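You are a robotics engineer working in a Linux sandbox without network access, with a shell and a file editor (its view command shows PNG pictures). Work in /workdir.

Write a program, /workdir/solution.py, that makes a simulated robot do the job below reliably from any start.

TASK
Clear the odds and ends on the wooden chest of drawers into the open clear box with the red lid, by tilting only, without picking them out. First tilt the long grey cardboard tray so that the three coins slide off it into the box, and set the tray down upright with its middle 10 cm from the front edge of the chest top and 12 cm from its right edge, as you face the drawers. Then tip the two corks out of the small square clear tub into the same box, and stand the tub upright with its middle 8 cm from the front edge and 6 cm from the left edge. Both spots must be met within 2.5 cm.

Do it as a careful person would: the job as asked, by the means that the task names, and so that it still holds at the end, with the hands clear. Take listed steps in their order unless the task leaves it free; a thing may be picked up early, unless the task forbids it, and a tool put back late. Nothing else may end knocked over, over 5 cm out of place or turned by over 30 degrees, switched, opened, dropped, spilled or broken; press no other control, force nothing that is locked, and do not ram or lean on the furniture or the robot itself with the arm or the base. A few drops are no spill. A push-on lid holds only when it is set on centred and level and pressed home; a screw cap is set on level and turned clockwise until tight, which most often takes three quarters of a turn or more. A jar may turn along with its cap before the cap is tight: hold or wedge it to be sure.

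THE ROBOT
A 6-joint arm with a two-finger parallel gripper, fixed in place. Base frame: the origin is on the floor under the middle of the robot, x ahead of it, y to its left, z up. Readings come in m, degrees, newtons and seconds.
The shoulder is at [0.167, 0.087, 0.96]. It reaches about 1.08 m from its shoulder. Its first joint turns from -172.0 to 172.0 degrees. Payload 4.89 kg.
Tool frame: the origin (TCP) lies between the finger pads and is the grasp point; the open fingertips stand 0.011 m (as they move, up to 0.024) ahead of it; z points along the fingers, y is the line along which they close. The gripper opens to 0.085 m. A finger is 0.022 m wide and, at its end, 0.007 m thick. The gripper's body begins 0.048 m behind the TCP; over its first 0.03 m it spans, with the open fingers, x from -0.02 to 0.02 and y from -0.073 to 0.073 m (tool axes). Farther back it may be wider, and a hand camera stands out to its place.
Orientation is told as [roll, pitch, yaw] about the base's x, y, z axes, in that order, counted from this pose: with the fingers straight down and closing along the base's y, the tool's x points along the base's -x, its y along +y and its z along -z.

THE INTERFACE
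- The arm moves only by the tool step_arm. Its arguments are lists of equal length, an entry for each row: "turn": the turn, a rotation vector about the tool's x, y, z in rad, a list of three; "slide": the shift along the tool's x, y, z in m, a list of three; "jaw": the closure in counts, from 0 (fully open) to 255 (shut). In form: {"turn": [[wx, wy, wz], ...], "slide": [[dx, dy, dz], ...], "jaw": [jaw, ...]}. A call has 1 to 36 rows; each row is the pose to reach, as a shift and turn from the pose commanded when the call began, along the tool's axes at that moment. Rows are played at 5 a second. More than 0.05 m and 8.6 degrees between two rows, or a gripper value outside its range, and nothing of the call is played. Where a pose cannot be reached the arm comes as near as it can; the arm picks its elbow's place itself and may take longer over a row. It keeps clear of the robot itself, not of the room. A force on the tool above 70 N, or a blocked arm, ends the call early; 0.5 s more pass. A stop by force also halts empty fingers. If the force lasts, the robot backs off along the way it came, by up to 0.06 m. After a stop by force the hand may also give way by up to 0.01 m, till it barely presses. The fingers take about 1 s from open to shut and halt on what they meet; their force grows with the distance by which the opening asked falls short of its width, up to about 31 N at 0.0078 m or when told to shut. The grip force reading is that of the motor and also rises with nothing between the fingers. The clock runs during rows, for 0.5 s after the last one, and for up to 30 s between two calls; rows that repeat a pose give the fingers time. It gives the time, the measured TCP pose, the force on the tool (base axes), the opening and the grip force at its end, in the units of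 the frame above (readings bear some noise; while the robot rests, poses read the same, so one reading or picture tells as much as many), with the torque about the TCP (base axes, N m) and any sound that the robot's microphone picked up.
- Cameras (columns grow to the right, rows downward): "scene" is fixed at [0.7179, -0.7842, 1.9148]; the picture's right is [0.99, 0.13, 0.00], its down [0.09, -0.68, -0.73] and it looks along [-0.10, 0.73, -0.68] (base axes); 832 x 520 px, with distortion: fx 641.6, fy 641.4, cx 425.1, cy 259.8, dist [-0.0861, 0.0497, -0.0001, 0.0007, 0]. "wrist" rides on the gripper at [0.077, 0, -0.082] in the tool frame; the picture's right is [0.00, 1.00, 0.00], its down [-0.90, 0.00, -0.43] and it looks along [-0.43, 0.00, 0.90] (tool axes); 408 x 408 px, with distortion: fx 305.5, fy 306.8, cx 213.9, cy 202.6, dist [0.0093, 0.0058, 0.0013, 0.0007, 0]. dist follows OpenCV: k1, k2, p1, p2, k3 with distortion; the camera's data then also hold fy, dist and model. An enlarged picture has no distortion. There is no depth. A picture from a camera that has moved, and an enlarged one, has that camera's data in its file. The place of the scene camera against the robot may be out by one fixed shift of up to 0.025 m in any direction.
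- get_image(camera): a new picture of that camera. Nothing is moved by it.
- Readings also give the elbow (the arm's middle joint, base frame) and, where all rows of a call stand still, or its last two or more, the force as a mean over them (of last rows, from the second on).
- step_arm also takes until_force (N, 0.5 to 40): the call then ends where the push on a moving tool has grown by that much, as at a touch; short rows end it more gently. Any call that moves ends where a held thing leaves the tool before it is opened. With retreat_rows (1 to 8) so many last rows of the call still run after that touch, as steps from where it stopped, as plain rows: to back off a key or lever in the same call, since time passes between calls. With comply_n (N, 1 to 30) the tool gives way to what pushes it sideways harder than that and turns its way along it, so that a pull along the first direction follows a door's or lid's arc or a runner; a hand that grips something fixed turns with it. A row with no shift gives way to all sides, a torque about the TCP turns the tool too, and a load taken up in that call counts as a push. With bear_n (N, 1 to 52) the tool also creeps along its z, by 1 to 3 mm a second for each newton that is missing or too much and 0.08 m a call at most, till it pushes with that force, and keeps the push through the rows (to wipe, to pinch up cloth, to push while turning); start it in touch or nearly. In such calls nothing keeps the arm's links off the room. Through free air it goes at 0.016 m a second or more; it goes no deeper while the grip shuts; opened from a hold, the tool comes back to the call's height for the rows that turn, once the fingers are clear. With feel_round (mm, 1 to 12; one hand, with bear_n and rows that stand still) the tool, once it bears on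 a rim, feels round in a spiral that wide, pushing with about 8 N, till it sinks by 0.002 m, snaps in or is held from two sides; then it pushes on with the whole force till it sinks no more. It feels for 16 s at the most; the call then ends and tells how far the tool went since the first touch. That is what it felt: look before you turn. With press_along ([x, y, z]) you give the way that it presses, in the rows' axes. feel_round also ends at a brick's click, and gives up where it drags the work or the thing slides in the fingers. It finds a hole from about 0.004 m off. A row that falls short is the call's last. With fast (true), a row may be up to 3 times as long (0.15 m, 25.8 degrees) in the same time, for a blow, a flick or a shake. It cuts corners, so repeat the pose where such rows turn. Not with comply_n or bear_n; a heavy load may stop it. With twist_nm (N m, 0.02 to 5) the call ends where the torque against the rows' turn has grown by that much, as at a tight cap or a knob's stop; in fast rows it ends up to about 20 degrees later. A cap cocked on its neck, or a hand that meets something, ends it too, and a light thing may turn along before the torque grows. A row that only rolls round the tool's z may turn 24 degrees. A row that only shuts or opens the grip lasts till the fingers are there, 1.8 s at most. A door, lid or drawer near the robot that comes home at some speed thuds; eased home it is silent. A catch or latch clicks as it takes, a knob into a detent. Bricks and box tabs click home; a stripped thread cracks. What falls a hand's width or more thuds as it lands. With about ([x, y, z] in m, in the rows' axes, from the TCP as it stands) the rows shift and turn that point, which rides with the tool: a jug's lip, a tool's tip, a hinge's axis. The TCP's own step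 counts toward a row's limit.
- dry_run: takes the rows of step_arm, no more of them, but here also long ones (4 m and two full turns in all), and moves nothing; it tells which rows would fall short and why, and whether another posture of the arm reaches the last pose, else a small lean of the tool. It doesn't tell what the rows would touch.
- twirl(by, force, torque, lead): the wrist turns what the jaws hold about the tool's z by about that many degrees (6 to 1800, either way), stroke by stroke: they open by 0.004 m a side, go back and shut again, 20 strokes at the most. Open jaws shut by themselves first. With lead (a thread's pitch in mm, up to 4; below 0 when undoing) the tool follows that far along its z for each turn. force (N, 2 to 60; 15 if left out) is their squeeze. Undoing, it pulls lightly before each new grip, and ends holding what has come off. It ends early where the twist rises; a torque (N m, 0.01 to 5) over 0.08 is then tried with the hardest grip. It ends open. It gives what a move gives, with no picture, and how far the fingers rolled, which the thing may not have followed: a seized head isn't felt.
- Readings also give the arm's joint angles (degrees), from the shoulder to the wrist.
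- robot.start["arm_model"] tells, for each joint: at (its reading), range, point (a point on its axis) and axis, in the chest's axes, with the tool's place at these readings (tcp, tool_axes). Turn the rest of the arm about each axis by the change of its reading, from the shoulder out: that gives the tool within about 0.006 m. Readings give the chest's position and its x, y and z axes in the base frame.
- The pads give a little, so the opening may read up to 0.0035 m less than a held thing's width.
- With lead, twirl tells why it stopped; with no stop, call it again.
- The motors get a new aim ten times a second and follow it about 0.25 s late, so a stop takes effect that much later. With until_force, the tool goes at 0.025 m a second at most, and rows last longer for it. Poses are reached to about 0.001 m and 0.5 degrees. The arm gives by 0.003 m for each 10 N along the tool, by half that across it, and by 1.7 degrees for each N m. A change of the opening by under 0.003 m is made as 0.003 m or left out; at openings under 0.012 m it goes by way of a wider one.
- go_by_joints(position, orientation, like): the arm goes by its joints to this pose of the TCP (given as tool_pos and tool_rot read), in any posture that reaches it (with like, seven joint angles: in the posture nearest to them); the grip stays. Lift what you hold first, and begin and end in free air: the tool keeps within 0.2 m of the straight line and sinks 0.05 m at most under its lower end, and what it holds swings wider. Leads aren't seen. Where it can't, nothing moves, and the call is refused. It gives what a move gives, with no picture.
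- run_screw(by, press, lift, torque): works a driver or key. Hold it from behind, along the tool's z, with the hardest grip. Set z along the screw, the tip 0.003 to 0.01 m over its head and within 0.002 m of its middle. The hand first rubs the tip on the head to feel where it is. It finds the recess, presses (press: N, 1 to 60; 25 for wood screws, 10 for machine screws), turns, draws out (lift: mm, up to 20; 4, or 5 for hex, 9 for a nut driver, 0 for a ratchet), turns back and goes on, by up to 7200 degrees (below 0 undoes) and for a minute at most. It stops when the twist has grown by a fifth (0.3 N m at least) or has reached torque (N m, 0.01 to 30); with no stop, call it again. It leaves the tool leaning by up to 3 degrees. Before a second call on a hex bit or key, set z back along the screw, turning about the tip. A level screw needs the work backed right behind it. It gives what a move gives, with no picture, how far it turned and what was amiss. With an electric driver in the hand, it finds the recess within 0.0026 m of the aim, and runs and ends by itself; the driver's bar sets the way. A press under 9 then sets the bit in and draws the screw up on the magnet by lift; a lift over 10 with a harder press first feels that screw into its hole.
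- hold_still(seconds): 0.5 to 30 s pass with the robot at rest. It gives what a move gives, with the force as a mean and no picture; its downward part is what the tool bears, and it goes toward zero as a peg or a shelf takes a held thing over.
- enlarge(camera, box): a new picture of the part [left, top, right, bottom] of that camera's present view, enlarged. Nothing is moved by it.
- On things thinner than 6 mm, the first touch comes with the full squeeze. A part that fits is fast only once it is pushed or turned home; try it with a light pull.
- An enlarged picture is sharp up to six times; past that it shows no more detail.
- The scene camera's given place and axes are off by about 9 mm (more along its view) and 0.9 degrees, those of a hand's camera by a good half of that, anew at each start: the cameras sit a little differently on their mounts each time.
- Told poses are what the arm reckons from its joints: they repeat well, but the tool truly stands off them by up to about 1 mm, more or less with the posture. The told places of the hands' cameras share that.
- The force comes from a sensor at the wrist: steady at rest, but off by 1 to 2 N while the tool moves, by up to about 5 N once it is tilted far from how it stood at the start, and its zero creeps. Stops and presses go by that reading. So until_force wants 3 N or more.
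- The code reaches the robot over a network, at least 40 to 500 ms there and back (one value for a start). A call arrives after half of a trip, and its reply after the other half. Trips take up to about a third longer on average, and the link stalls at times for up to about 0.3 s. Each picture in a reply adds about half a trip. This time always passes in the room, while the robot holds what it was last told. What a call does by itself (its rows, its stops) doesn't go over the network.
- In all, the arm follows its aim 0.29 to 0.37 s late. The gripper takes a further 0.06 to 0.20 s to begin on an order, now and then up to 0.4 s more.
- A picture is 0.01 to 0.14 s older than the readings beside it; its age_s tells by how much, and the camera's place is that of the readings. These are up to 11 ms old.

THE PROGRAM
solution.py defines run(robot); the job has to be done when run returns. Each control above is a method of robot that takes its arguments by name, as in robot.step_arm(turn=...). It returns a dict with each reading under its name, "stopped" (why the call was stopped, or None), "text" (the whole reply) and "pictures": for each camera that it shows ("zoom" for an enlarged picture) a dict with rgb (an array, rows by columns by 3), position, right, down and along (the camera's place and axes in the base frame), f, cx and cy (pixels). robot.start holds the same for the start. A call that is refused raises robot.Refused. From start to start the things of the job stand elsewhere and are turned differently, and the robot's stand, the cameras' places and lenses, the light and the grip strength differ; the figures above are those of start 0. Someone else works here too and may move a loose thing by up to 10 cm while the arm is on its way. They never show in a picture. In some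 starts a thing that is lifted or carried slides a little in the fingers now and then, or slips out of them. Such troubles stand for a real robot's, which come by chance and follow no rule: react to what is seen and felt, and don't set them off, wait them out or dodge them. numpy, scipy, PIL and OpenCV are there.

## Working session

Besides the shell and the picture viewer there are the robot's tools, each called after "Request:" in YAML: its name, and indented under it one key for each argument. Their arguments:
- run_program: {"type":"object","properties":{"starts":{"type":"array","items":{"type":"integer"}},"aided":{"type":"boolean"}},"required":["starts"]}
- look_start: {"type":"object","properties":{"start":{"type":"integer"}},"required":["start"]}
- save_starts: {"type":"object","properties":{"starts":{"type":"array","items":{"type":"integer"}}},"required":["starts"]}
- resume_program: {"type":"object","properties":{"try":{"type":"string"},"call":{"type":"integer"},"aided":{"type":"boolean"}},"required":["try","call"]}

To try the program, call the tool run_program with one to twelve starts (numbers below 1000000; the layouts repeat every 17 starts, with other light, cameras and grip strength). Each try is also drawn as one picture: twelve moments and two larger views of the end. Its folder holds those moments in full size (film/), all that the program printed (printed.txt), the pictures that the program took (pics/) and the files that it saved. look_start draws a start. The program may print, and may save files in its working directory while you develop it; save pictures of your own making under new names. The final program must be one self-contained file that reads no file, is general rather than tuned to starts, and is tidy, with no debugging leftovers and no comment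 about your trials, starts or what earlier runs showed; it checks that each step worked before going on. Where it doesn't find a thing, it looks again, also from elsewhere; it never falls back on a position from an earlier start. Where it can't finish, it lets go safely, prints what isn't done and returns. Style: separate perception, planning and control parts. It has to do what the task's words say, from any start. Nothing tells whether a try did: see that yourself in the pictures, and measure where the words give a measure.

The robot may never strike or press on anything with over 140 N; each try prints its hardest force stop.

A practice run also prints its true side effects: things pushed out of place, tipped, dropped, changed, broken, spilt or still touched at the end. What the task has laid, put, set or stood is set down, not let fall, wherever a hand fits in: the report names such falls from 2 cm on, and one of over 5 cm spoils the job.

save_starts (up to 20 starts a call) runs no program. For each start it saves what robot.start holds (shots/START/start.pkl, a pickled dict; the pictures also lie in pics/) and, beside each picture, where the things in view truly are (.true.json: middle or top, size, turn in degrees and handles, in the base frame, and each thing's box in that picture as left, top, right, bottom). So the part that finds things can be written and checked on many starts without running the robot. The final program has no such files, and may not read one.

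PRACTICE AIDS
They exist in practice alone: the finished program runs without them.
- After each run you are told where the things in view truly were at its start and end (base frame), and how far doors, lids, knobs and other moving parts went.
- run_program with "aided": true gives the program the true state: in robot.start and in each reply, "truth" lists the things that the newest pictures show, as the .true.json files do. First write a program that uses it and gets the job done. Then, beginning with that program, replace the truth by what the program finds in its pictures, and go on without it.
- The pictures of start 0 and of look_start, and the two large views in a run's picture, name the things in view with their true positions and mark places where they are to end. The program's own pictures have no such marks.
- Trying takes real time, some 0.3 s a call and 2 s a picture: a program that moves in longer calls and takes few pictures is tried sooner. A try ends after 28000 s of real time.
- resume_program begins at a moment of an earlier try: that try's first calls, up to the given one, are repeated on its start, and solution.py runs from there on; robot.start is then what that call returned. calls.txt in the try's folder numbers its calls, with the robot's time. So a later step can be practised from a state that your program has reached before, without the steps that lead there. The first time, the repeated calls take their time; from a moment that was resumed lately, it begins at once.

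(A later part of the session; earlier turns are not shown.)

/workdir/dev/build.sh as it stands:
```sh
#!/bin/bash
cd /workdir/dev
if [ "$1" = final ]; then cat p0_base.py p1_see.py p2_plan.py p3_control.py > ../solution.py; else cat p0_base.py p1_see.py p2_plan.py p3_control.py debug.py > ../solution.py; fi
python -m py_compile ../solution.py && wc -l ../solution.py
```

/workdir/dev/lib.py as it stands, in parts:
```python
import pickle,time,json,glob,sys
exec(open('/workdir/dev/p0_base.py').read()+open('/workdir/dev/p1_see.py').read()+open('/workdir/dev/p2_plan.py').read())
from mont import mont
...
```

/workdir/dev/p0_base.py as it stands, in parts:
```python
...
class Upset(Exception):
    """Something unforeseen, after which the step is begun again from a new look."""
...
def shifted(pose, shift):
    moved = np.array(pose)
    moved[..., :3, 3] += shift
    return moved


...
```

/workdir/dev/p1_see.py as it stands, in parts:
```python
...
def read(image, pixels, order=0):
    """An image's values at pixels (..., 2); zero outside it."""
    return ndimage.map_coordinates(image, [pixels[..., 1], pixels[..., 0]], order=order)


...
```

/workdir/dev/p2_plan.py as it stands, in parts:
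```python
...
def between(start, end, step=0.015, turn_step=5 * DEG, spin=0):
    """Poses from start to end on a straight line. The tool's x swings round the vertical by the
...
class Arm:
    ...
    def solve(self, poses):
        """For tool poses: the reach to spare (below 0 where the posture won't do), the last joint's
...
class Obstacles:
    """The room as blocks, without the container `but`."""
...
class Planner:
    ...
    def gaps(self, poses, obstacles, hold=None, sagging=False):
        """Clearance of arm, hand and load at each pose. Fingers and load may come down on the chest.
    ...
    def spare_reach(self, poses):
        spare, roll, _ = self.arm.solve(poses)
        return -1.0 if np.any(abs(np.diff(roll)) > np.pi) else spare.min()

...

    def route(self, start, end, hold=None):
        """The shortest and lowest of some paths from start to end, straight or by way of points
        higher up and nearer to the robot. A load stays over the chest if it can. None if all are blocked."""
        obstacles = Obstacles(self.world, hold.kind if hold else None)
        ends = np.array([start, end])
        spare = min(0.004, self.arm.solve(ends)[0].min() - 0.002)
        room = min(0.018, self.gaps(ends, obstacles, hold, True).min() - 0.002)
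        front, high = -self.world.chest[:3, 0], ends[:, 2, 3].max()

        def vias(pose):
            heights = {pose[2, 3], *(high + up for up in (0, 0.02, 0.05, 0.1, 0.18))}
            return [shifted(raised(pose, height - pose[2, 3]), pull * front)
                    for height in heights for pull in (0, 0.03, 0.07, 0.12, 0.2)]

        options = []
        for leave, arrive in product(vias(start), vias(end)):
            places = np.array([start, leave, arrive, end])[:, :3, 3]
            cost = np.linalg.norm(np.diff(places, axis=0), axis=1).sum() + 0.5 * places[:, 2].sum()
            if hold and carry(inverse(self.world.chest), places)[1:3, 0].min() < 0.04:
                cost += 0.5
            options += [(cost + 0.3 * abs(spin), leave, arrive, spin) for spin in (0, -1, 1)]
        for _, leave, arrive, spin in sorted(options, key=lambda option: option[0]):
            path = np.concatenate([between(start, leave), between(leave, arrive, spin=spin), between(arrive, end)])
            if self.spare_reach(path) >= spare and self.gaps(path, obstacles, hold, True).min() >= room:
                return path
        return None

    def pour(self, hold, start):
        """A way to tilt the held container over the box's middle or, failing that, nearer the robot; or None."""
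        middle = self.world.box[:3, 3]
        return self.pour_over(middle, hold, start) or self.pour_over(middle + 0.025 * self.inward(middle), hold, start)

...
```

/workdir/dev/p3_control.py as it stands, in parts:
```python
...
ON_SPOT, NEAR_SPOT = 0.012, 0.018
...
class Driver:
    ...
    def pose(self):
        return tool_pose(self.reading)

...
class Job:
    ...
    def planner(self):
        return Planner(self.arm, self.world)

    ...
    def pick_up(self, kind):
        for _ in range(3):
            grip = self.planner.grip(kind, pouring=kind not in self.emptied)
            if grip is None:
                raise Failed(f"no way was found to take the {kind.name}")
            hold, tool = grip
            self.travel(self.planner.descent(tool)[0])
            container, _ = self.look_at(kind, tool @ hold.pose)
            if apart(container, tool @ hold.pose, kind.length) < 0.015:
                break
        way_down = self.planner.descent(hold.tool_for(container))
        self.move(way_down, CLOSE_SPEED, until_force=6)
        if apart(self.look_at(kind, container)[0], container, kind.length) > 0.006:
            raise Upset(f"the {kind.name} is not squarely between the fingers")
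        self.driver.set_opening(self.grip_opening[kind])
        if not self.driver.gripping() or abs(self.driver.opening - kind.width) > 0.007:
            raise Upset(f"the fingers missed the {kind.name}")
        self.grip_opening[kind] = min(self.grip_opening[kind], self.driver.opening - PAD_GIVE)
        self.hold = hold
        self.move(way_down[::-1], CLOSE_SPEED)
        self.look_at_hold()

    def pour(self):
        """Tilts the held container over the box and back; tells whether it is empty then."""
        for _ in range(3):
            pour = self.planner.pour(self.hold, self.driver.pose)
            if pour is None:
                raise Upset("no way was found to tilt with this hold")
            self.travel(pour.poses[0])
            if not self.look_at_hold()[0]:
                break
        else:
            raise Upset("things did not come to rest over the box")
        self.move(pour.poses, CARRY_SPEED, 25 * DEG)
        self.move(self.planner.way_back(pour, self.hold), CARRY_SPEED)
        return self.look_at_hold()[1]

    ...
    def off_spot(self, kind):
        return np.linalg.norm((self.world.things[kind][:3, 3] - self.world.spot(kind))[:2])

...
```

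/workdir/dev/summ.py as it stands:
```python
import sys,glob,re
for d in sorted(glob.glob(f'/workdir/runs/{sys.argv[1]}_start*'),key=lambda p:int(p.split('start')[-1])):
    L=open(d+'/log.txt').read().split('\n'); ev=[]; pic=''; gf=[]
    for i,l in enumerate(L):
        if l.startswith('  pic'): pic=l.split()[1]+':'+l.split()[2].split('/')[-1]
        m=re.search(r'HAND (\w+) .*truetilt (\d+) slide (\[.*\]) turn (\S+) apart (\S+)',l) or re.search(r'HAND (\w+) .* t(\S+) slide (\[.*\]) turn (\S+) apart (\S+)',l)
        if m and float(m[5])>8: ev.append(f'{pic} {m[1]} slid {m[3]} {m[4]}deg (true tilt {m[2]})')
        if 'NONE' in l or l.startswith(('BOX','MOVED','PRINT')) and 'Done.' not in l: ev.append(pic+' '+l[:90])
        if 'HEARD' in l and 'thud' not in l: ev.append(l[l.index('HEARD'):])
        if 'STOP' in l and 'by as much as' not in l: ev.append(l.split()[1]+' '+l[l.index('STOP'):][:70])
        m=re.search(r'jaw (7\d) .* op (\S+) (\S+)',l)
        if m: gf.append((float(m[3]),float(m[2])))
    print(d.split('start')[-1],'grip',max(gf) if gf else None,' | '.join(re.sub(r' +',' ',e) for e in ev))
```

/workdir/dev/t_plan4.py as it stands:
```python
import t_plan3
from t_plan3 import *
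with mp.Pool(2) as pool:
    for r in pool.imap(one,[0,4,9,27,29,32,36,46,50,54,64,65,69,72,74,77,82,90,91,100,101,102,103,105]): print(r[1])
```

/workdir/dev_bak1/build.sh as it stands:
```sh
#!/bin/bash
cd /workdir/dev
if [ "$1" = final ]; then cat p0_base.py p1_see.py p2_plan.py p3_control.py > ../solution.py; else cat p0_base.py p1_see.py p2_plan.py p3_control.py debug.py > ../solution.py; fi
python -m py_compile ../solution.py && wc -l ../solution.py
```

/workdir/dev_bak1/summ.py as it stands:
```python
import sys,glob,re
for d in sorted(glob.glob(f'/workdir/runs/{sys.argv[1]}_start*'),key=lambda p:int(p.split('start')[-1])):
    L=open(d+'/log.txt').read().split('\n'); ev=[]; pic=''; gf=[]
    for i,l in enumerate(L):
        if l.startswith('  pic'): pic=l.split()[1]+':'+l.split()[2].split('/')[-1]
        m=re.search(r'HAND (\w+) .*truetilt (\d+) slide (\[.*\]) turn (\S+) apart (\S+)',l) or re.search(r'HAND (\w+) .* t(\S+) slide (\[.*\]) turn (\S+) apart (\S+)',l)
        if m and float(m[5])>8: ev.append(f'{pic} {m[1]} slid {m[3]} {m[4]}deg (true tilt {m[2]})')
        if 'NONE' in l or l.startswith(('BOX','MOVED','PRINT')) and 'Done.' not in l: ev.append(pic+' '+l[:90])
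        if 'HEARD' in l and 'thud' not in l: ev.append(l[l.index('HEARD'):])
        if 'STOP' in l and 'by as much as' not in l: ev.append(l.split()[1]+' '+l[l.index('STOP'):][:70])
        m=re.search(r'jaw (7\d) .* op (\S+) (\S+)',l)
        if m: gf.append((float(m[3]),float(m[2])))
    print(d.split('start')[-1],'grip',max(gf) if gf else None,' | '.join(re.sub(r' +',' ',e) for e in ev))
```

```bash
cd /workdir/dev; python - <<'E'
s=open('p2_plan.py').read()
old=s[s.index("    def route(self"):s.index("    def pour(self")]
new='''    def route(self, start, end, hold=None):
        """The shortest and lowest of some paths from start to end, straight or by way of points higher up,
        nearer the front and farther from the box. A load stays over the chest if it can. None if all are blocked."""
        obstacles, chest = Obstacles(self.world, hold.kind if hold else None), self.world.chest
        ends = np.array([start, end])
        spare = min(0.004, self.arm.solve(ends)[0].min() - 0.002)
        room = min(0.018, self.gaps(ends, obstacles, hold, True).min() - 0.002)

        def free(path):
            return self.spare_reach(path) >= spare and self.gaps(path, obstacles, hold, True).min() >= room

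        def vias(pose):
            ups = {0, *(ends[:, 2, 3].max() - pose[2, 3] + up for up in (0, 0.02, 0.05, 0.1, 0.18))}
            aside = 0.05 * np.sign((pose[:3, 3] - self.world.box[:3, 3]) @ chest[:3, 1])
            shifts = product((0, -0.03, -0.07, -0.12, -0.2), (0, aside), ups)
            return [via for via in (shifted(pose, chest[:3, :3] @ shift) for shift in shifts) if free(between(pose, via))]

        options = []
        for leave, arrive in product(vias(start), vias(end)):
            places = np.array([start, leave, arrive, end])[:, :3, 3]
            cost = np.linalg.norm(np.diff(places, axis=0), axis=1).sum() + 0.5 * places[:, 2].sum()
            if hold and ((places[1:3] - chest[:3, 3]) @ chest[:3, 0]).min() < 0.04:
                cost += 0.5
            options += [(cost + 0.3 * abs(spin), leave, arrive, spin) for spin in (0, -1, 1)]
        for _, leave, arrive, spin in sorted(options, key=lambda option: option[0]):
            crossing = between(leave, arrive, spin=spin)
            if free(crossing):
                return np.concatenate([between(start, leave), crossing, between(arrive, end)])
        return None

'''
s=s.replace(old,new)
open('p2_plan.py','w').write(s)
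E
sed -i 's/\[0,4,9.*105\]/[4,32,50,77,102,103]/' t_plan4.py
time OMP_NUM_THREADS=1 python t_plan4.py;  OMP_NUM_THREADS=1 python t_plan2.py
```

```text
4 L1 tray [313. 135.] -4  t12
32 L2 tray [287. 159.] -4  t14
50 L2 tray [313. 127.] -3  t14
77 L2 tray [283. 176.] -15  t14
102 L0 tray [294. 158.] -15  t11
103 L1 tray [286. 131.] -15  t13
0 tray 1 lean 45 head 90 75 142 set 90 t 2.2 0.6 0.5
   lip [ 55.  48.  38.  28.  18.   8.  -5. -18. -25. -15.] spare [167. 136.  50.  16.  38. 104. 184. 235. 257. 247.]
   route [235.  92.  94.] [217.  92. 132.] [205.  92. 157.] [181. 129. 150.] [157. 166. 142.] [141. 190. 137.]
   route [141. 190. 137.] [141. 190. 137.] [127. 164. 137.] [107. 125. 137.] [100. 112. 137.] [100. 112.  94.]
0 tub 1 lean 55 head 0 -30 -98 set 0 t 4.4 0.6 0.4
   lip [65. 55. 45. 35. 28. 25. 26. 39. 52. 65.] spare [228. 202. 114.  56.  43.  78. 139. 181. 210. 207.]
   route [ 72. 470.  93.] [ 74. 459. 101.] [ 81. 425. 125.] [ 87. 390. 150.] [ 96. 369. 154.] [120. 329. 138.]
   route [120. 329. 138.] [120. 367. 153.] [112. 406. 147.] [ 96. 460. 125.] [ 80. 513. 104.] [ 72. 540.  93.]
1 tray 1 lean 45 head 90 90 146 set 90 t 2.8 0.6 0.5
   lip [ 55.  48.  38.  35.  25.  12.  -1. -14. -25. -15.] spare [131. 120.  62.  47.  80. 149. 228. 280. 302. 291.]
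   route [250.  92.  94.] [240.  98. 102.] [210. 114. 126.] [180. 131. 149.] [170. 149. 152.] [170. 186. 137.]
   route [170. 186. 137.] [170. 186. 137.] [140. 155. 137.] [120. 133. 137.] [100. 112. 137.] [100. 112.  94.]
1 tub 1 lean 55 head 0 -15 -60 set 0 t 7.2 0.6 0.3
   lip [65. 55. 45. 35. 25. 25. 16. 29. 42. 55.] spare [316. 283. 208. 142. 100.  84.  95.  84.  65.  29.]
   route [ 72. 470.  93.] [ 77. 458. 100.] [ 91. 423. 122.] [104. 388. 143.] [114. 365. 158.] [114. 315. 138.]
   route [114. 315. 138.] [114. 365. 158.] [104. 405. 143.] [ 91. 459. 123.] [ 78. 513. 103.] [ 72. 540.  93.]
2 tray 1 lean 45 head 90 90 146 set 90 t 2.9 0.6 0.5
   lip [ 55.  48.  38.  35.  25.  12.  -1. -14. -25. -15.] spare [121. 115.  63.  54.  91. 163. 244. 299. 324. 316.]
   route [250.  92.  94.] [240.  98. 102.] [210. 114. 126.] [180. 131. 149.] [170. 149. 152.] [170. 186. 137.]
   route [170. 186. 137.] [170. 186. 137.] [140. 155. 137.] [120. 133. 137.] [100. 112. 137.] [100. 112.  94.]
2 tub 1 lean 55 head 0 -30 -64 set 0 t 9.1 0.6 0.3
   lip [65. 55. 45. 35. 28. 25. 16. 29. 42. 55.] spare [294. 265. 201. 146. 109.  94.  97.  82.  58.  23.]
   route [ 72. 470.  93.] [ 74. 459. 101.] [ 81. 425. 125.] [ 87. 390. 150.] [ 96. 369. 154.] [120. 329. 138.]
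   route [120. 329. 138.] [120. 367. 153.] [112. 406. 147.] [ 96. 460. 125.] [ 80. 513. 104.] [ 72. 540.  93.]
real	0m42.211s
user	1m18.554s
sys	0m0.191s
```

```bash
cd /workdir/dev; python - <<'E'
s=open('p3_control.py').read()
s=s.replace('''            grip = self.planner.grip(kind, pouring=kind not in self.emptied)
            if grip is None:
''','''            grip = self.planner.grip(kind, pouring=kind not in self.emptied)
            if grip is None and self.off_spot(kind) > NEAR_SPOT:
                grip = self.planner.grip(kind, pouring=False)
            if grip is None:
''')
s=s.replace('''            if pour is None:
                raise Upset("no way was found to tilt with this hold")
''','''            if pour is None:
                return False
''')
s=s.replace('''        """Tilts the held container over the box and back; tells whether it is empty then."""''','''        """Tilts the held container over the box and back, if its hold allows; tells whether it is empty then."""''')
open('p3_control.py','w').write(s)
E
./build.sh
```

```text
1384 ../solution.py
```

Request:
run_program:
  starts: [29,30,31,32,33,34,35,36,37,38,39,40]
  aided: true

```text
start 29: the program ran to its end; ended at 166 s after 51 calls; force stops 0; side effects: none; picture: runs/013_start29/film.png
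truly, at the start (base frame, m): egg tray middle [0.88, 0.01, 0.896], turned -90.0 degrees; leftovers box middle [0.8, 0.21, 0.925], turned -90.0 degrees; coin middle [0.88, -0.025, 0.89], turned -90.0 degrees; coin middle [0.88, 0.01, 0.89], turned -90.0 degrees; coin middle [0.88, 0.045, 0.89], turned -90.0 degrees; hall chest top top [0.73, 0.21, 0.885], turned -90.0 degrees; small tub middle [0.71, 0.38, 0.9], turned -90.0 degrees; cork middle [0.723, 0.38, 0.909], turned -90.0 degrees; cork middle [0.697, 0.38, 0.909], turned -90.0 degrees
truly, at the end (base frame, m): egg tray middle [0.731, 0.029, 0.896], turned -90.0 degrees; leftovers box middle [0.8, 0.21, 0.925], turned -90.0 degrees; coin middle [0.744, 0.259, 0.89], turned -38.0 degrees; coin middle [0.745, 0.181, 0.89], turned -30.0 degrees; coin middle [0.807, 0.244, 0.89], turned -44.0 degrees; hall chest top top [0.73, 0.21, 0.885], turned -90.0 degrees; small tub middle [0.714, 0.447, 0.9], turned -90.0 degrees; cork middle [0.754, 0.205, 0.899], turned -121.0 degrees; cork middle [0.829, 0.242, 0.899], turned 146.0 degrees; fuse board cover middle [0.966, 0.205, 1.42], turned to 0.0 degrees (shut 0.0, open 110.0); sockets breaker middle [0.989, 0.16, 1.426], turned to 60.0 degrees (shut 0.0, open 60.0); cooker breaker middle [0.989, 0.26, 1.426], turned to 60.0 degrees (shut 0.0, open 60.0); leftovers box lid middle [0.908, 0.21, 1.036], turned to 115.0 degrees (shut 0.0, open 115.0)
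truly, parts that move: fuse board cover turns from 0 (shut) to 110 (open) degrees: 0 at the start, 0 to 0 on the way, 0 at the end; cooker breaker turns from 0 (shut) to 60 (open) degrees: 60 at the start, 60 to 60 on the way, 60 at the end; sockets breaker turns from 0 (shut) to 60 (open) degrees: 60 at the start, 60 to 60 on the way, 60 at the end; leftovers box lid turns from 0 (shut) to 115 (open) degrees: 115 at the start, 115 to 115 on the way, 115 at the end; hall chest top drawer slides from 0 (shut) to 290 (open) mm: 0 at the start, 0 to 0 on the way, 0 at the end; hall chest second drawer slides from 0 (shut) to 290 (open) mm: 0 at the start, 0 to 0 on the way, 0 at the end; sprung minus contact slides from 0 (shut) to 3 (open) mm: -0 at the start, -0 to -0 on the way, -0 at the end
Done.

start 30: the program ran to its end; ended at 174 s after 53 calls; force stops 0; side effects: none; picture: runs/013_start30/film.png
truly, at the start (base frame, m): egg tray middle [0.88, -0.04, 0.896], turned -90.0 degrees; leftovers box middle [0.8, 0.16, 0.925], turned -90.0 degrees; coin middle [0.88, -0.075, 0.89], turned -90.0 degrees; coin middle [0.88, -0.04, 0.89], turned -90.0 degrees; coin middle [0.88, -0.005, 0.89], turned -90.0 degrees; hall chest top top [0.73, 0.16, 0.885], turned -90.0 degrees; small tub middle [0.71, 0.33, 0.9], turned -90.0 degrees; cork middle [0.723, 0.33, 0.909], turned -90.0 degrees; cork middle [0.697, 0.33, 0.909], turned -90.0 degrees
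truly, at the end (base frame, m): egg tray middle [0.73, -0.019, 0.896], turned -90.0 degrees; leftovers box middle [0.8, 0.16, 0.925], turned -90.0 degrees; coin middle [0.742, 0.129, 0.89], turned -96.0 degrees; coin middle [0.752, 0.171, 0.89], turned -22.0 degrees; coin middle [0.784, 0.198, 0.89], turned -102.0 degrees; hall chest top top [0.73, 0.16, 0.885], turned -90.0 degrees; small tub middle [0.712, 0.399, 0.9], turned -90.0 degrees; cork middle [0.775, 0.116, 0.899], turned -19.0 degrees; cork middle [0.85, 0.163, 0.899], turned -49.0 degrees; fuse board cover middle [0.966, 0.155, 1.42], turned to 0.0 degrees (shut 0.0, open 110.0); sockets breaker middle [0.989, 0.11, 1.426], turned to 60.0 degrees (shut 0.0, open 60.0); cooker breaker middle [0.989, 0.21, 1.426], turned to 60.0 degrees (shut 0.0, open 60.0); leftovers box lid middle [0.908, 0.16, 1.036], turned to 115.0 degrees (shut 0.0, open 115.0); battery charger plug middle [1.04, 0.21, 1.185], turned -90.0 degrees
truly, parts that move: fuse board cover turns from 0 (shut) to 110 (open) degrees: 0 at the start, 0 to 0 on the way, 0 at the end; cooker breaker turns from 0 (shut) to 60 (open) degrees: 60 at the start, 60 to 60 on the way, 60 at the end; sockets breaker turns from 0 (shut) to 60 (open) degrees: 60 at the start, 60 to 60 on the way, 60 at the end; leftovers box lid turns from 0 (shut) to 115 (open) degrees: 115 at the start, 115 to 115 on the way, 115 at the end; hall chest top drawer slides from 0 (shut) to 290 (open) mm: 0 at the start, 0 to 0 on the way, 0 at the end; hall chest second drawer slides from 0 (shut) to 290 (open) mm: 0 at the start, 0 to 0 on the way, 0 at the end; hall light switch slides from 0 (shut) to 3 (open) mm: -0 at the start, -0 to -0 on the way, -0 at the end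; sprung minus contact slides from 0 (shut) to 3 (open) mm: -0 at the start, -0 to -0 on the way, -0 at the end
Done.

start 31: the program ran to its end; ended at 188 s after 53 calls; force stops 0; side effects: none; picture: runs/013_start31/film.png
truly, at the start (base frame, m): egg tray middle [0.88, -0.04, 0.896], turned -90.0 degrees; leftovers box middle [0.8, 0.16, 0.925], turned -90.0 degrees; coin middle [0.88, -0.075, 0.89], turned -90.0 degrees; coin middle [0.88, -0.04, 0.89], turned -90.0 degrees; coin middle [0.88, -0.005, 0.89], turned -90.0 degrees; hall chest top top [0.73, 0.16, 0.885], turned -90.0 degrees; small tub middle [0.71, 0.33, 0.9], turned -90.0 degrees; cork middle [0.723, 0.33, 0.909], turned -90.0 degrees; cork middle [0.697, 0.33, 0.909], turned -90.0 degrees
truly, at the end (base frame, m): egg tray middle [0.73, -0.019, 0.896], turned -90.0 degrees; leftovers box middle [0.8, 0.16, 0.925], turned -90.0 degrees; coin middle [0.77, 0.111, 0.89], turned 162.0 degrees; coin middle [0.777, 0.195, 0.89], turned 135.0 degrees; coin middle [0.832, 0.15, 0.89], turned -28.0 degrees; hall chest top top [0.73, 0.16, 0.885], turned -90.0 degrees; small tub middle [0.713, 0.398, 0.9], turned -90.0 degrees; cork middle [0.778, 0.142, 0.899], turned 99.0 degrees; cork middle [0.746, 0.113, 0.899], turned 156.0 degrees; fuse board cover middle [0.966, 0.156, 1.42], turned to 0.0 degrees (shut 0.0, open 110.0); sockets breaker middle [0.989, 0.11, 1.426], turned to 60.0 degrees (shut 0.0, open 60.0); cooker breaker middle [0.989, 0.21, 1.426], turned to 60.0 degrees (shut 0.0, open 60.0); leftovers box lid middle [0.908, 0.16, 1.036], turned to 115.0 degrees (shut 0.0, open 115.0); battery charger plug middle [1.04, 0.21, 1.185], turned -90.0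 degrees
truly, parts that move: fuse board cover turns from 0 (shut) to 110 (open) degrees: 0 at the start, 0 to 0 on the way, 0 at the end; cooker breaker turns from 0 (shut) to 60 (open) degrees: 60 at the start, 60 to 60 on the way, 60 at the end; sockets breaker turns from 0 (shut) to 60 (open) degrees: 60 at the start, 60 to 60 on the way, 60 at the end; leftovers box lid turns from 0 (shut) to 115 (open) degrees: 115 at the start, 115 to 115 on the way, 115 at the end; hall chest top drawer slides from 0 (shut) to 290 (open) mm: 0 at the start, 0 to 0 on the way, 0 at the end; hall chest second drawer slides from 0 (shut) to 290 (open) mm: 0 at the start, 0 to 0 on the way, 0 at the end; hall light switch slides from 0 (shut) to 3 (open) mm: -0 at the start, -0 to -0 on the way, -0 at the end; sprung minus contact slides from 0 (shut) to 3 (open) mm: -0 at the start, -0 to -0 on the way, -0 at the end
Done.

start 32: the program ran to its end; ended at 179 s after 53 calls; force stops 0; side effects: none; picture: runs/013_start32/film.png
truly, at the start (base frame, m): egg tray middle [0.88, -0.04, 0.896], turned -90.0 degrees; leftovers box middle [0.8, 0.16, 0.925], turned -90.0 degrees; coin middle [0.88, -0.075, 0.89], turned -90.0 degrees; coin middle [0.88, -0.04, 0.89], turned -90.0 degrees; coin middle [0.88, -0.005, 0.89], turned -90.0 degrees; hall chest top top [0.73, 0.16, 0.885], turned -90.0 degrees; small tub middle [0.71, 0.33, 0.9], turned -90.0 degrees; cork middle [0.723, 0.33, 0.909], turned -90.0 degrees; cork middle [0.697, 0.33, 0.909], turned -90.0 degrees
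truly, at the end (base frame, m): egg tray middle [0.73, -0.018, 0.896], turned -91.0 degrees; leftovers box middle [0.8, 0.16, 0.925], turned -90.0 degrees; coin middle [0.816, 0.209, 0.89], turned 129.0 degrees; coin middle [0.774, 0.2, 0.89], turned -97.0 degrees; coin middle [0.815, 0.16, 0.89], turned -69.0 degrees; hall chest top top [0.73, 0.16, 0.885], turned -90.0 degrees; small tub middle [0.713, 0.4, 0.9], turned -91.0 degrees; cork middle [0.833, 0.11, 0.899], turned -153.0 degrees; cork middle [0.785, 0.112, 0.899], turned 3.0 degrees; fuse board cover middle [0.966, 0.155, 1.42], turned to 0.0 degrees (shut 0.0, open 110.0); sockets breaker middle [0.989, 0.11, 1.426], turned to 60.0 degrees (shut 0.0, open 60.0); cooker breaker middle [0.989, 0.21, 1.426], turned to 60.0 degrees (shut 0.0, open 60.0); leftovers box lid middle [0.908, 0.16, 1.036], turned to 115.0 degrees (shut 0.0, open 115.0); battery charger plug middle [1.04, 0.21, 1.185], turned -90.0 degrees
truly, parts that move: fuse board cover turns from 0 (shut) to 110 (open) degrees: 0 at the start, 0 to 0 on the way, 0 at the end; cooker breaker turns from 0 (shut) to 60 (open) degrees: 60 at the start, 60 to 60 on the way, 60 at the end; sockets breaker turns from 0 (shut) to 60 (open) degrees: 60 at the start, 60 to 60 on the way, 60 at the end; leftovers box lid turns from 0 (shut) to 115 (open) degrees: 115 at the start, 115 to 115 on the way, 115 at the end; hall chest top drawer slides from 0 (shut) to 290 (open) mm: 0 at the start, 0 to 0 on the way, 0 at the end; hall chest second drawer slides from 0 (shut) to 290 (open) mm: 0 at the start, 0 to 0 on the way, 0 at the end; hall light switch slides from 0 (shut) to 3 (open) mm: -0 at the start, -0 to -0 on the way, -0 at the end; sprung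 minus contact slides from 0 (shut) to 3 (open) mm: -0 at the start, -0 to -0 on the way, -0 at the end
Done.

start 33: the program ran to its end; ended at 176 s after 53 calls; force stops 0; side effects: none; picture: runs/013_start33/film.png
truly, at the start (base frame, m): egg tray middle [0.88, -0.04, 0.896], turned -90.0 degrees; leftovers box middle [0.8, 0.16, 0.925], turned -90.0 degrees; coin middle [0.88, -0.075, 0.89], turned -90.0 degrees; coin middle [0.88, -0.04, 0.89], turned -90.0 degrees; coin middle [0.88, -0.005, 0.89], turned -90.0 degrees; hall chest top top [0.73, 0.16, 0.885], turned -90.0 degrees; small tub middle [0.71, 0.33, 0.9], turned -90.0 degrees; cork middle [0.723, 0.33, 0.909], turned -90.0 degrees; cork middle [0.697, 0.33, 0.909], turned -90.0 degrees
truly, at the end (base frame, m): egg tray middle [0.732, -0.019, 0.896], turned -90.0 degrees; leftovers box middle [0.8, 0.16, 0.925], turned -90.0 degrees; coin middle [0.761, 0.183, 0.89], turned -170.0 degrees; coin middle [0.767, 0.166, 0.892], turned 1.0 degrees; coin middle [0.762, 0.155, 0.892], turned -176.0 degrees; hall chest top top [0.73, 0.16, 0.885], turned -90.0 degrees; small tub middle [0.714, 0.399, 0.9], turned -90.0 degrees; cork middle [0.789, 0.116, 0.899], turned 143.0 degrees; cork middle [0.838, 0.106, 0.899], turned 64.0 degrees; fuse board cover middle [0.966, 0.155, 1.42], turned to 0.0 degrees (shut 0.0, open 110.0); sockets breaker middle [0.989, 0.11, 1.426], turned to 60.0 degrees (shut 0.0, open 60.0); cooker breaker middle [0.989, 0.21, 1.426], turned to 60.0 degrees (shut 0.0, open 60.0); leftovers box lid middle [0.908, 0.16, 1.036], turned to 115.0 degrees (shut 0.0, open 115.0); battery charger plug middle [1.04, 0.21, 1.185], turned -90.0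 degrees
truly, parts that move: fuse board cover turns from 0 (shut) to 110 (open) degrees: 0 at the start, 0 to 0 on the way, 0 at the end; cooker breaker turns from 0 (shut) to 60 (open) degrees: 60 at the start, 60 to 60 on the way, 60 at the end; sockets breaker turns from 0 (shut) to 60 (open) degrees: 60 at the start, 60 to 60 on the way, 60 at the end; leftovers box lid turns from 0 (shut) to 115 (open) degrees: 115 at the start, 115 to 115 on the way, 115 at the end; hall chest top drawer slides from 0 (shut) to 290 (open) mm: 0 at the start, 0 to 0 on the way, 0 at the end; hall chest second drawer slides from 0 (shut) to 290 (open) mm: 0 at the start, 0 to 0 on the way, 0 at the end; hall light switch slides from 0 (shut) to 3 (open) mm: -0 at the start, -0 to -0 on the way, -0 at the end; sprung minus contact slides from 0 (shut) to 3 (open) mm: -0 at the start, -0 to -0 on the way, -0 at the end
Done.

start 34: the program ran to its end; ended at 157 s after 52 calls; force stops 0; side effects: none; picture: runs/013_start34/film.png
truly, at the start (base frame, m): egg tray middle [0.93, 0.01, 0.896], turned -90.0 degrees; leftovers box middle [0.85, 0.21, 0.925], turned -90.0 degrees; coin middle [0.93, -0.025, 0.89], turned -90.0 degrees; coin middle [0.93, 0.01, 0.89], turned -90.0 degrees; coin middle [0.93, 0.045, 0.89], turned -90.0 degrees; hall chest top top [0.78, 0.21, 0.885], turned -90.0 degrees; small tub middle [0.76, 0.38, 0.9], turned -90.0 degrees; cork middle [0.773, 0.38, 0.909], turned -90.0 degrees; cork middle [0.747, 0.38, 0.909], turned -90.0 degrees
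truly, at the end (base frame, m): egg tray middle [0.782, 0.032, 0.896], turned -90.0 degrees; leftovers box middle [0.85, 0.21, 0.925], turned -90.0 degrees; coin middle [0.796, 0.19, 0.89], turned 153.0 degrees; coin middle [0.841, 0.21, 0.89], turned -113.0 degrees; coin middle [0.799, 0.242, 0.89], turned -87.0 degrees; hall chest top top [0.78, 0.21, 0.885], turned -90.0 degrees; small tub middle [0.763, 0.449, 0.9], turned -91.0 degrees; cork middle [0.863, 0.221, 0.899], turned 178.0 degrees; cork middle [0.801, 0.157, 0.899], turned -62.0 degrees; fuse board cover middle [1.016, 0.205, 1.42], turned to 0.0 degrees (shut 0.0, open 110.0); sockets breaker middle [1.039, 0.16, 1.426], turned to 60.0 degrees (shut 0.0, open 60.0); cooker breaker middle [1.039, 0.26, 1.426], turned to 60.0 degrees (shut 0.0, open 60.0); leftovers box lid middle [0.958, 0.21, 1.036], turned to 115.0 degrees (shut 0.0, open 115.0); battery charger plug middle [1.09, 0.26, 1.185], turned -90.0 degrees
truly, parts that move: fuse board cover turns from 0 (shut) to 110 (open) degrees: 0 at the start, 0 to 0 on the way, 0 at the end; cooker breaker turns from 0 (shut) to 60 (open) degrees: 60 at the start, 60 to 60 on the way, 60 at the end; sockets breaker turns from 0 (shut) to 60 (open) degrees: 60 at the start, 60 to 60 on the way, 60 at the end; leftovers box lid turns from 0 (shut) to 115 (open) degrees: 115 at the start, 115 to 115 on the way, 115 at the end; hall chest top drawer slides from 0 (shut) to 290 (open) mm: 0 at the start, 0 to 0 on the way, 0 at the end; hall chest second drawer slides from 0 (shut) to 290 (open) mm: 0 at the start, 0 to 0 on the way, 0 at the end; sprung minus contact slides from 0 (shut) to 3 (open) mm: -0 at the start, -0 to -0 on the way, -0 at the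 end; hall light switch slides from 0 (shut) to 3 (open) mm: -0 at the start, -0 to -0 on the way, -0 at the end
Done.

start 35: the program ran to its end; ended at 177 s after 51 calls; force stops 0; side effects: none; picture: runs/013_start35/film.png
truly, at the start (base frame, m): egg tray middle [0.88, 0.01, 0.896], turned -90.0 degrees; leftovers box middle [0.8, 0.21, 0.925], turned -90.0 degrees; coin middle [0.88, -0.025, 0.89], turned -90.0 degrees; coin middle [0.88, 0.01, 0.89], turned -90.0 degrees; coin middle [0.88, 0.045, 0.89], turned -90.0 degrees; hall chest top top [0.73, 0.21, 0.885], turned -90.0 degrees; small tub middle [0.71, 0.38, 0.9], turned -90.0 degrees; cork middle [0.723, 0.38, 0.909], turned -90.0 degrees; cork middle [0.697, 0.38, 0.909], turned -90.0 degrees
truly, at the end (base frame, m): egg tray middle [0.731, 0.033, 0.896], turned -91.0 degrees; leftovers box middle [0.8, 0.21, 0.925], turned -90.0 degrees; coin middle [0.799, 0.192, 0.89], turned -100.0 degrees; coin middle [0.766, 0.185, 0.89], turned 27.0 degrees; coin middle [0.85, 0.198, 0.89], turned -164.0 degrees; hall chest top top [0.73, 0.21, 0.885], turned -90.0 degrees; small tub middle [0.713, 0.45, 0.9], turned -90.0 degrees; cork middle [0.82, 0.194, 0.91], turned 175.0 degrees; cork middle [0.807, 0.168, 0.9], turned 27.0 degrees; fuse board cover middle [0.966, 0.205, 1.42], turned to 0.0 degrees (shut 0.0, open 110.0); sockets breaker middle [0.989, 0.16, 1.426], turned to 60.0 degrees (shut 0.0, open 60.0); cooker breaker middle [0.989, 0.26, 1.426], turned to 60.0 degrees (shut 0.0, open 60.0); leftovers box lid middle [0.908, 0.21, 1.036], turned to 115.0 degrees (shut 0.0, open 115.0); battery charger plug middle [1.04, 0.26, 1.185], turned -90.0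 degrees
truly, parts that move: fuse board cover turns from 0 (shut) to 110 (open) degrees: 0 at the start, 0 to 0 on the way, 0 at the end; sockets breaker turns from 0 (shut) to 60 (open) degrees: 60 at the start, 60 to 60 on the way, 60 at the end; cooker breaker turns from 0 (shut) to 60 (open) degrees: 60 at the start, 60 to 60 on the way, 60 at the end; leftovers box lid turns from 0 (shut) to 115 (open) degrees: 115 at the start, 115 to 115 on the way, 115 at the end; hall chest top drawer slides from 0 (shut) to 290 (open) mm: 0 at the start, 0 to 0 on the way, 0 at the end; hall chest second drawer slides from 0 (shut) to 290 (open) mm: 0 at the start, 0 to 0 on the way, 0 at the end; hall light switch slides from 0 (shut) to 3 (open) mm: -0 at the start, -0 to -0 on the way, -0 at the end; sprung minus contact slides from 0 (shut) to 3 (open) mm: -0 at the start, -0 to -0 on the way, -0 at the end
Done.

start 36: the program ran to its end; ended at 207 s after 55 calls; force stops 0; side effects: none; picture: runs/013_start36/film.png
truly, at the start (base frame, m): egg tray middle [0.88, -0.04, 0.896], turned -90.0 degrees; leftovers box middle [0.8, 0.16, 0.925], turned -90.0 degrees; coin middle [0.88, -0.075, 0.89], turned -90.0 degrees; coin middle [0.88, -0.04, 0.89], turned -90.0 degrees; coin middle [0.88, -0.005, 0.89], turned -90.0 degrees; hall chest top top [0.73, 0.16, 0.885], turned -90.0 degrees; small tub middle [0.71, 0.33, 0.9], turned -90.0 degrees; cork middle [0.723, 0.33, 0.909], turned -90.0 degrees; cork middle [0.697, 0.33, 0.909], turned -90.0 degrees
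truly, at the end (base frame, m): egg tray middle [0.729, -0.02, 0.896], turned -91.0 degrees; leftovers box middle [0.8, 0.16, 0.925], turned -90.0 degrees; coin middle [0.859, 0.14, 0.89], turned 94.0 degrees; coin middle [0.773, 0.102, 0.89], turned -7.0 degrees; coin middle [0.81, 0.136, 0.89], turned -65.0 degrees; hall chest top top [0.73, 0.16, 0.885], turned -90.0 degrees; small tub middle [0.713, 0.398, 0.9], turned -90.0 degrees; cork middle [0.778, 0.153, 0.899], turned -84.0 degrees; cork middle [0.8, 0.111, 0.9], turned -12.0 degrees; fuse board cover middle [0.966, 0.155, 1.42], turned to 0.0 degrees (shut 0.0, open 110.0); cooker breaker middle [0.989, 0.21, 1.426], turned to 60.0 degrees (shut 0.0, open 60.0); leftovers box lid middle [0.908, 0.16, 1.036], turned to 115.0 degrees (shut 0.0, open 115.0); battery charger plug middle [1.04, 0.21, 1.185], turned -90.0 degrees
truly, parts that move: fuse board cover turns from 0 (shut) to 110 (open) degrees: 0 at the start, 0 to 0 on the way, 0 at the end; cooker breaker turns from 0 (shut) to 60 (open) degrees: 60 at the start, 60 to 60 on the way, 60 at the end; leftovers box lid turns from 0 (shut) to 115 (open) degrees: 115 at the start, 115 to 115 on the way, 115 at the end; hall chest top drawer slides from 0 (shut) to 290 (open) mm: 0 at the start, 0 to 0 on the way, 0 at the end; hall chest second drawer slides from 0 (shut) to 290 (open) mm: 0 at the start, 0 to 0 on the way, 0 at the end; sprung minus contact slides from 0 (shut) to 3 (open) mm: -0 at the start, -0 to -0 on the way, -0 at the end
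Done.

start 37: the program ran to its end; ended at 160 s after 52 calls; force stops 0; side effects: none; picture: runs/013_start37/film.png
truly, at the start (base frame, m): egg tray middle [0.93, 0.01, 0.896], turned -90.0 degrees; leftovers box middle [0.85, 0.21, 0.925], turned -90.0 degrees; coin middle [0.93, -0.025, 0.89], turned -90.0 degrees; coin middle [0.93, 0.01, 0.89], turned -90.0 degrees; coin middle [0.93, 0.045, 0.89], turned -90.0 degrees; hall chest top top [0.78, 0.21, 0.885], turned -90.0 degrees; small tub middle [0.76, 0.38, 0.9], turned -90.0 degrees; cork middle [0.773, 0.38, 0.909], turned -90.0 degrees; cork middle [0.747, 0.38, 0.909], turned -90.0 degrees
truly, at the end (base frame, m): egg tray middle [0.778, 0.031, 0.896], turned -90.0 degrees; leftovers box middle [0.85, 0.21, 0.925], turned -90.0 degrees; coin middle [0.846, 0.173, 0.89], turned 163.0 degrees; coin middle [0.828, 0.247, 0.89], turned 7.0 degrees; coin middle [0.806, 0.183, 0.89], turned -41.0 degrees; hall chest top top [0.78, 0.21, 0.885], turned -90.0 degrees; small tub middle [0.759, 0.449, 0.9], turned -90.0 degrees; cork middle [0.83, 0.212, 0.908], turned 78.0 degrees; cork middle [0.802, 0.244, 0.899], turned 49.0 degrees; fuse board cover middle [1.016, 0.205, 1.42], turned to 0.0 degrees (shut 0.0, open 110.0); sockets breaker middle [1.039, 0.16, 1.426], turned to 60.0 degrees (shut 0.0, open 60.0); leftovers box lid middle [0.958, 0.21, 1.036], turned to 115.0 degrees (shut 0.0, open 115.0); battery charger plug middle [1.09, 0.26, 1.185], turned -90.0 degrees
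truly, parts that move: fuse board cover turns from 0 (shut) to 110 (open) degrees: 0 at the start, 0 to 0 on the way, 0 at the end; sockets breaker turns from 0 (shut) to 60 (open) degrees: 60 at the start, 60 to 60 on the way, 60 at the end; leftovers box lid turns from 0 (shut) to 115 (open) degrees: 115 at the start, 115 to 115 on the way, 115 at the end; hall chest top drawer slides from 0 (shut) to 290 (open) mm: 0 at the start, 0 to 0 on the way, 0 at the end; hall chest second drawer slides from 0 (shut) to 290 (open) mm: 0 at the start, 0 to 0 on the way, 0 at the end; sprung minus contact slides from 0 (shut) to 3 (open) mm: -0 at the start, -0 to -0 on the way, -0 at the end; hall light switch slides from 0 (shut) to 3 (open) mm: -0 at the start, -0 to -0 on the way, -0 at the end
Done.

start 38: the program ran to its end; ended at 158 s after 53 calls; force stops 0; side effects: none; picture: runs/013_start38/film.png
truly, at the start (base frame, m): egg tray middle [0.88, 0.01, 0.896], turned -90.0 degrees; leftovers box middle [0.8, 0.21, 0.925], turned -90.0 degrees; coin middle [0.88, -0.025, 0.89], turned -90.0 degrees; coin middle [0.88, 0.01, 0.89], turned -90.0 degrees; coin middle [0.88, 0.045, 0.89], turned -90.0 degrees; hall chest top top [0.73, 0.21, 0.885], turned -90.0 degrees; small tub middle [0.71, 0.38, 0.9], turned -90.0 degrees; cork middle [0.723, 0.38, 0.909], turned -90.0 degrees; cork middle [0.697, 0.38, 0.909], turned -90.0 degrees
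truly, at the end (base frame, m): egg tray middle [0.73, 0.031, 0.896], turned -90.0 degrees; leftovers box middle [0.8, 0.21, 0.925], turned -90.0 degrees; coin middle [0.758, 0.199, 0.891], turned -164.0 degrees; coin middle [0.773, 0.211, 0.89], turned -21.0 degrees; coin middle [0.785, 0.209, 0.892], turned 162.0 degrees; hall chest top top [0.73, 0.21, 0.885], turned -90.0 degrees; small tub middle [0.71, 0.449, 0.9], turned -90.0 degrees; cork middle [0.789, 0.235, 0.899], turned -118.0 degrees; cork middle [0.762, 0.16, 0.899], turned 127.0 degrees; fuse board cover middle [0.966, 0.206, 1.42], turned to 0.0 degrees (shut 0.0, open 110.0); sockets breaker middle [0.989, 0.16, 1.426], turned to 60.0 degrees (shut 0.0, open 60.0); cooker breaker middle [0.989, 0.26, 1.426], turned to 60.0 degrees (shut 0.0, open 60.0); leftovers box lid middle [0.908, 0.21, 1.036], turned to 115.0 degrees (shut 0.0, open 115.0); battery charger plug middle [1.04, 0.26, 1.185], turned -90.0 degrees
truly, parts that move: fuse board cover turns from 0 (shut) to 110 (open) degrees: 0 at the start, 0 to 0 on the way, 0 at the end; cooker breaker turns from 0 (shut) to 60 (open) degrees: 60 at the start, 60 to 60 on the way, 60 at the end; sockets breaker turns from 0 (shut) to 60 (open) degrees: 60 at the start, 60 to 60 on the way, 60 at the end; leftovers box lid turns from 0 (shut) to 115 (open) degrees: 115 at the start, 115 to 115 on the way, 115 at the end; hall chest top drawer slides from 0 (shut) to 290 (open) mm: 0 at the start, 0 to 0 on the way, 0 at the end; hall chest second drawer slides from 0 (shut) to 290 (open) mm: 0 at the start, 0 to 0 on the way, 0 at the end; hall light switch slides from 0 (shut) to 3 (open) mm: -0 at the start, -0 to -0 on the way, -0 at the end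; sprung minus contact slides from 0 (shut) to 3 (open) mm: -0 at the start, -0 to -0 on the way, -0 at the end
Done.

start 39: the program ran to its end; ended at 190 s after 54 calls; force stops 0; side effects: none; picture: runs/013_start39/film.png
truly, at the start (base frame, m): egg tray middle [0.88, -0.04, 0.896], turned -90.0 degrees; leftovers box middle [0.8, 0.16, 0.925], turned -90.0 degrees; coin middle [0.88, -0.075, 0.89], turned -90.0 degrees; coin middle [0.88, -0.04, 0.89], turned -90.0 degrees; coin middle [0.88, -0.005, 0.89], turned -90.0 degrees; hall chest top top [0.73, 0.16, 0.885], turned -90.0 degrees; small tub middle [0.71, 0.33, 0.9], turned -90.0 degrees; cork middle [0.723, 0.33, 0.909], turned -90.0 degrees; cork middle [0.697, 0.33, 0.909], turned -90.0 degrees
truly, at the end (base frame, m): egg tray middle [0.732, -0.017, 0.896], turned -90.0 degrees; leftovers box middle [0.8, 0.16, 0.925], turned -90.0 degrees; coin middle [0.816, 0.1, 0.901], turned -84.0 degrees; coin middle [0.74, 0.186, 0.89], turned 67.0 degrees; coin middle [0.746, 0.133, 0.89], turned -132.0 degrees; small tub middle [0.714, 0.399, 0.9], turned -90.0 degrees; cork middle [0.775, 0.148, 0.899], turned -93.0 degrees; cork middle [0.757, 0.111, 0.899], turned 151.0 degrees; fuse board cover middle [0.966, 0.155, 1.42], turned to 0.0 degrees (shut 0.0, open 110.0); sockets breaker middle [0.989, 0.11, 1.426], turned to 60.0 degrees (shut 0.0, open 60.0); cooker breaker middle [0.989, 0.21, 1.426], turned to 60.0 degrees (shut 0.0, open 60.0); leftovers box lid middle [0.908, 0.16, 1.036], turned to 115.0 degrees (shut 0.0, open 115.0); battery charger plug middle [1.04, 0.21, 1.185], turned -90.0 degrees
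truly, parts that move: fuse board cover turns from 0 (shut) to 110 (open) degrees: 0 at the start, 0 to 0 on the way, 0 at the end; sockets breaker turns from 0 (shut) to 60 (open) degrees: 60 at the start, 60 to 60 on the way, 60 at the end; cooker breaker turns from 0 (shut) to 60 (open) degrees: 60 at the start, 60 to 60 on the way, 60 at the end; leftovers box lid turns from 0 (shut) to 115 (open) degrees: 115 at the start, 115 to 115 on the way, 115 at the end; hall chest top drawer slides from 0 (shut) to 290 (open) mm: 0 at the start, 0 to 0 on the way, 0 at the end; hall chest second drawer slides from 0 (shut) to 290 (open) mm: 0 at the start, 0 to 0 on the way, 0 at the end; hall light switch slides from 0 (shut) to 3 (open) mm: -0 at the start, -0 to -0 on the way, -0 at the end; sprung minus contact slides from 0 (shut) to 3 (open) mm: -0 at the start, -0 to -0 on the way, -0 at the end
Done.

start 40: the program ran to its end; ended at 150 s after 52 calls; force stops 0; side effects: none; picture: runs/013_start40/film.png
truly, at the start (base frame, m): egg tray middle [0.93, 0.01, 0.896], turned -90.0 degrees; leftovers box middle [0.85, 0.21, 0.925], turned -90.0 degrees; coin middle [0.93, -0.025, 0.89], turned -90.0 degrees; coin middle [0.93, 0.01, 0.89], turned -90.0 degrees; coin middle [0.93, 0.045, 0.89], turned -90.0 degrees; hall chest top top [0.78, 0.21, 0.885], turned -90.0 degrees; small tub middle [0.76, 0.38, 0.9], turned -90.0 degrees; cork middle [0.773, 0.38, 0.909], turned -90.0 degrees; cork middle [0.747, 0.38, 0.909], turned -90.0 degrees
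truly, at the end (base frame, m): egg tray middle [0.781, 0.031, 0.896], turned -90.0 degrees; leftovers box middle [0.85, 0.21, 0.925], turned -90.0 degrees; coin middle [0.803, 0.176, 0.89], turned -107.0 degrees; coin middle [0.806, 0.201, 0.89], turned -135.0 degrees; coin middle [0.831, 0.213, 0.89], turned 179.0 degrees; hall chest top top [0.78, 0.21, 0.885], turned -90.0 degrees; small tub middle [0.763, 0.448, 0.9], turned -90.0 degrees; cork middle [0.862, 0.222, 0.899], turned 169.0 degrees; cork middle [0.797, 0.249, 0.899], turned 29.0 degrees; fuse board cover middle [1.016, 0.205, 1.42], turned to 0.0 degrees (shut 0.0, open 110.0); sockets breaker middle [1.039, 0.16, 1.426], turned to 60.0 degrees (shut 0.0, open 60.0); cooker breaker middle [1.039, 0.26, 1.426], turned to 60.0 degrees (shut 0.0, open 60.0); leftovers box lid middle [0.958, 0.21, 1.036], turned to 115.0 degrees (shut 0.0, open 115.0); battery charger plug middle [1.09, 0.26, 1.185], turned -90.0 degrees
truly, parts that move: fuse board cover turns from 0 (shut) to 110 (open) degrees: 0 at the start, 0 to 0 on the way, 0 at the end; cooker breaker turns from 0 (shut) to 60 (open) degrees: 60 at the start, 60 to 60 on the way, 60 at the end; sockets breaker turns from 0 (shut) to 60 (open) degrees: 60 at the start, 60 to 60 on the way, 60 at the end; leftovers box lid turns from 0 (shut) to 115 (open) degrees: 115 at the start, 115 to 115 on the way, 115 at the end; hall chest top drawer slides from 0 (shut) to 290 (open) mm: 0 at the start, 0 to 0 on the way, 0 at the end; hall chest second drawer slides from 0 (shut) to 290 (open) mm: 0 at the start, 0 to 0 on the way, 0 at the end; sprung minus contact slides from 0 (shut) to 3 (open) mm: -0 at the start, -0 to -0 on the way, -0 at the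 end; hall light switch slides from 0 (shut) to 3 (open) mm: -0 at the start, -0 to -0 on the way, -0 at the end
Done.
```

```bash
cd /workdir/dev; python summ.py 013; OMP_NUM_THREADS=1 python t_replay.py 013 29,30,31,32,33,34,35,36,37,38,39,40 none;  OMP_NUM_THREADS=1 python t_replay.py 012 17,19,20,21,22,24,25,26,27,28 none
```

```text
29 grip (7.3, 0.064) 
30 grip (9.7, 0.0637) 
31 grip (10.1, 0.0635) 
32 grip (10.1, 0.0635) 5:pick_up tray slid [ 0.2 0.3 -4.9] 3.0deg (true tilt 0)
33 grip (8.7, 0.0629) 
34 grip (10.3, 0.0636) 
35 grip (11.1, 0.0634) 5:pick_up tray slid [ 0.5 0.9 -5.7] 3.3deg (true tilt 0)
36 grip (10.5, 0.0636) 8:set_down tray slid [ 0.7 -0.2 -4.9] 4.0deg (true tilt 0)
37 grip (10.7, 0.0636) 5:pick_up tray slid [ 0.6 0.3 -5.1] 3.3deg (true tilt 0)
38 grip (12.3, 0.0631) 8:set_down tray slid [ 0.2 2.5 -3.8] 3.6deg (true tilt 1)
39 grip (10.8, 0.0636) 
40 grip (10.6, 0.0632) 
013 29 none chest 4 far 2 farsup 96 near 2 nearsup 86 hand 3 tilt 1
013 30 none chest 1 far 3 farsup 92 near 3 nearsup 85 hand 2 tilt 1
013 31 none chest 2 far 2 farsup 96 near 3 nearsup 75 hand 3 tilt 2
013 32 none chest 2 far 12 farsup 59 near 4 nearsup 82 hand 4 tilt 2
013 33 none chest 3 far 3 farsup 96 near 2 nearsup 80 hand 4 tilt 2
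013 34 none chest 2 far 2 farsup 100 near 2 nearsup 90 hand 2 tilt 1
013 35 none chest 1 far 2 farsup 80 near 2 nearsup 77 hand 5 tilt 3
013 36 none chest 2 far 1 farsup 100 near 3 nearsup 76 hand 3 tilt 2
013 37 none chest 3 far 2 farsup 96 near 3 nearsup 86 hand 4 tilt 4
013 38 none chest 1 far 3 farsup 95 near 2 nearsup 77 hand 3 tilt 3
013 39 none chest 3 far 3 farsup 100 near 2 nearsup 76 hand 3 tilt 2
013 40 none chest 2 far 3 farsup 96 near 2 nearsup 90 hand 2 tilt 1 !! 15 rebox
012 17 none chest 2 far 2 farsup 93 near 2 nearsup 80 hand 3 tilt 2
012 19 none chest 3 far 16 farsup 61 near 2 nearsup 87 hand 3 tilt 3
012 20 none chest 6 far 4 farsup 91 near 3 nearsup 80 hand 3 tilt 1
012 21 none chest 6 far 6 farsup 88 near 3 nearsup 90 hand 4 tilt 3
012 22 none chest 2 far 3 farsup 96 near 2 nearsup 78 hand 4 tilt 2
012 24 none chest 3 far 3 farsup 96 near 2 nearsup 83 hand 4 tilt 2
012 25 none chest 2 far 5 farsup 93 near 3 nearsup 83 hand 5 tilt 2
012 26 none chest 4 far 16 farsup 71 near 3 nearsup 85 hand 2 tilt 2
012 27 none chest 3 far 12 farsup 57 near 2 nearsup 80 hand 3 tilt 3
012 28 none chest 4 far 3 farsup 100 near 2 nearsup 75 hand 4 tilt 2
```

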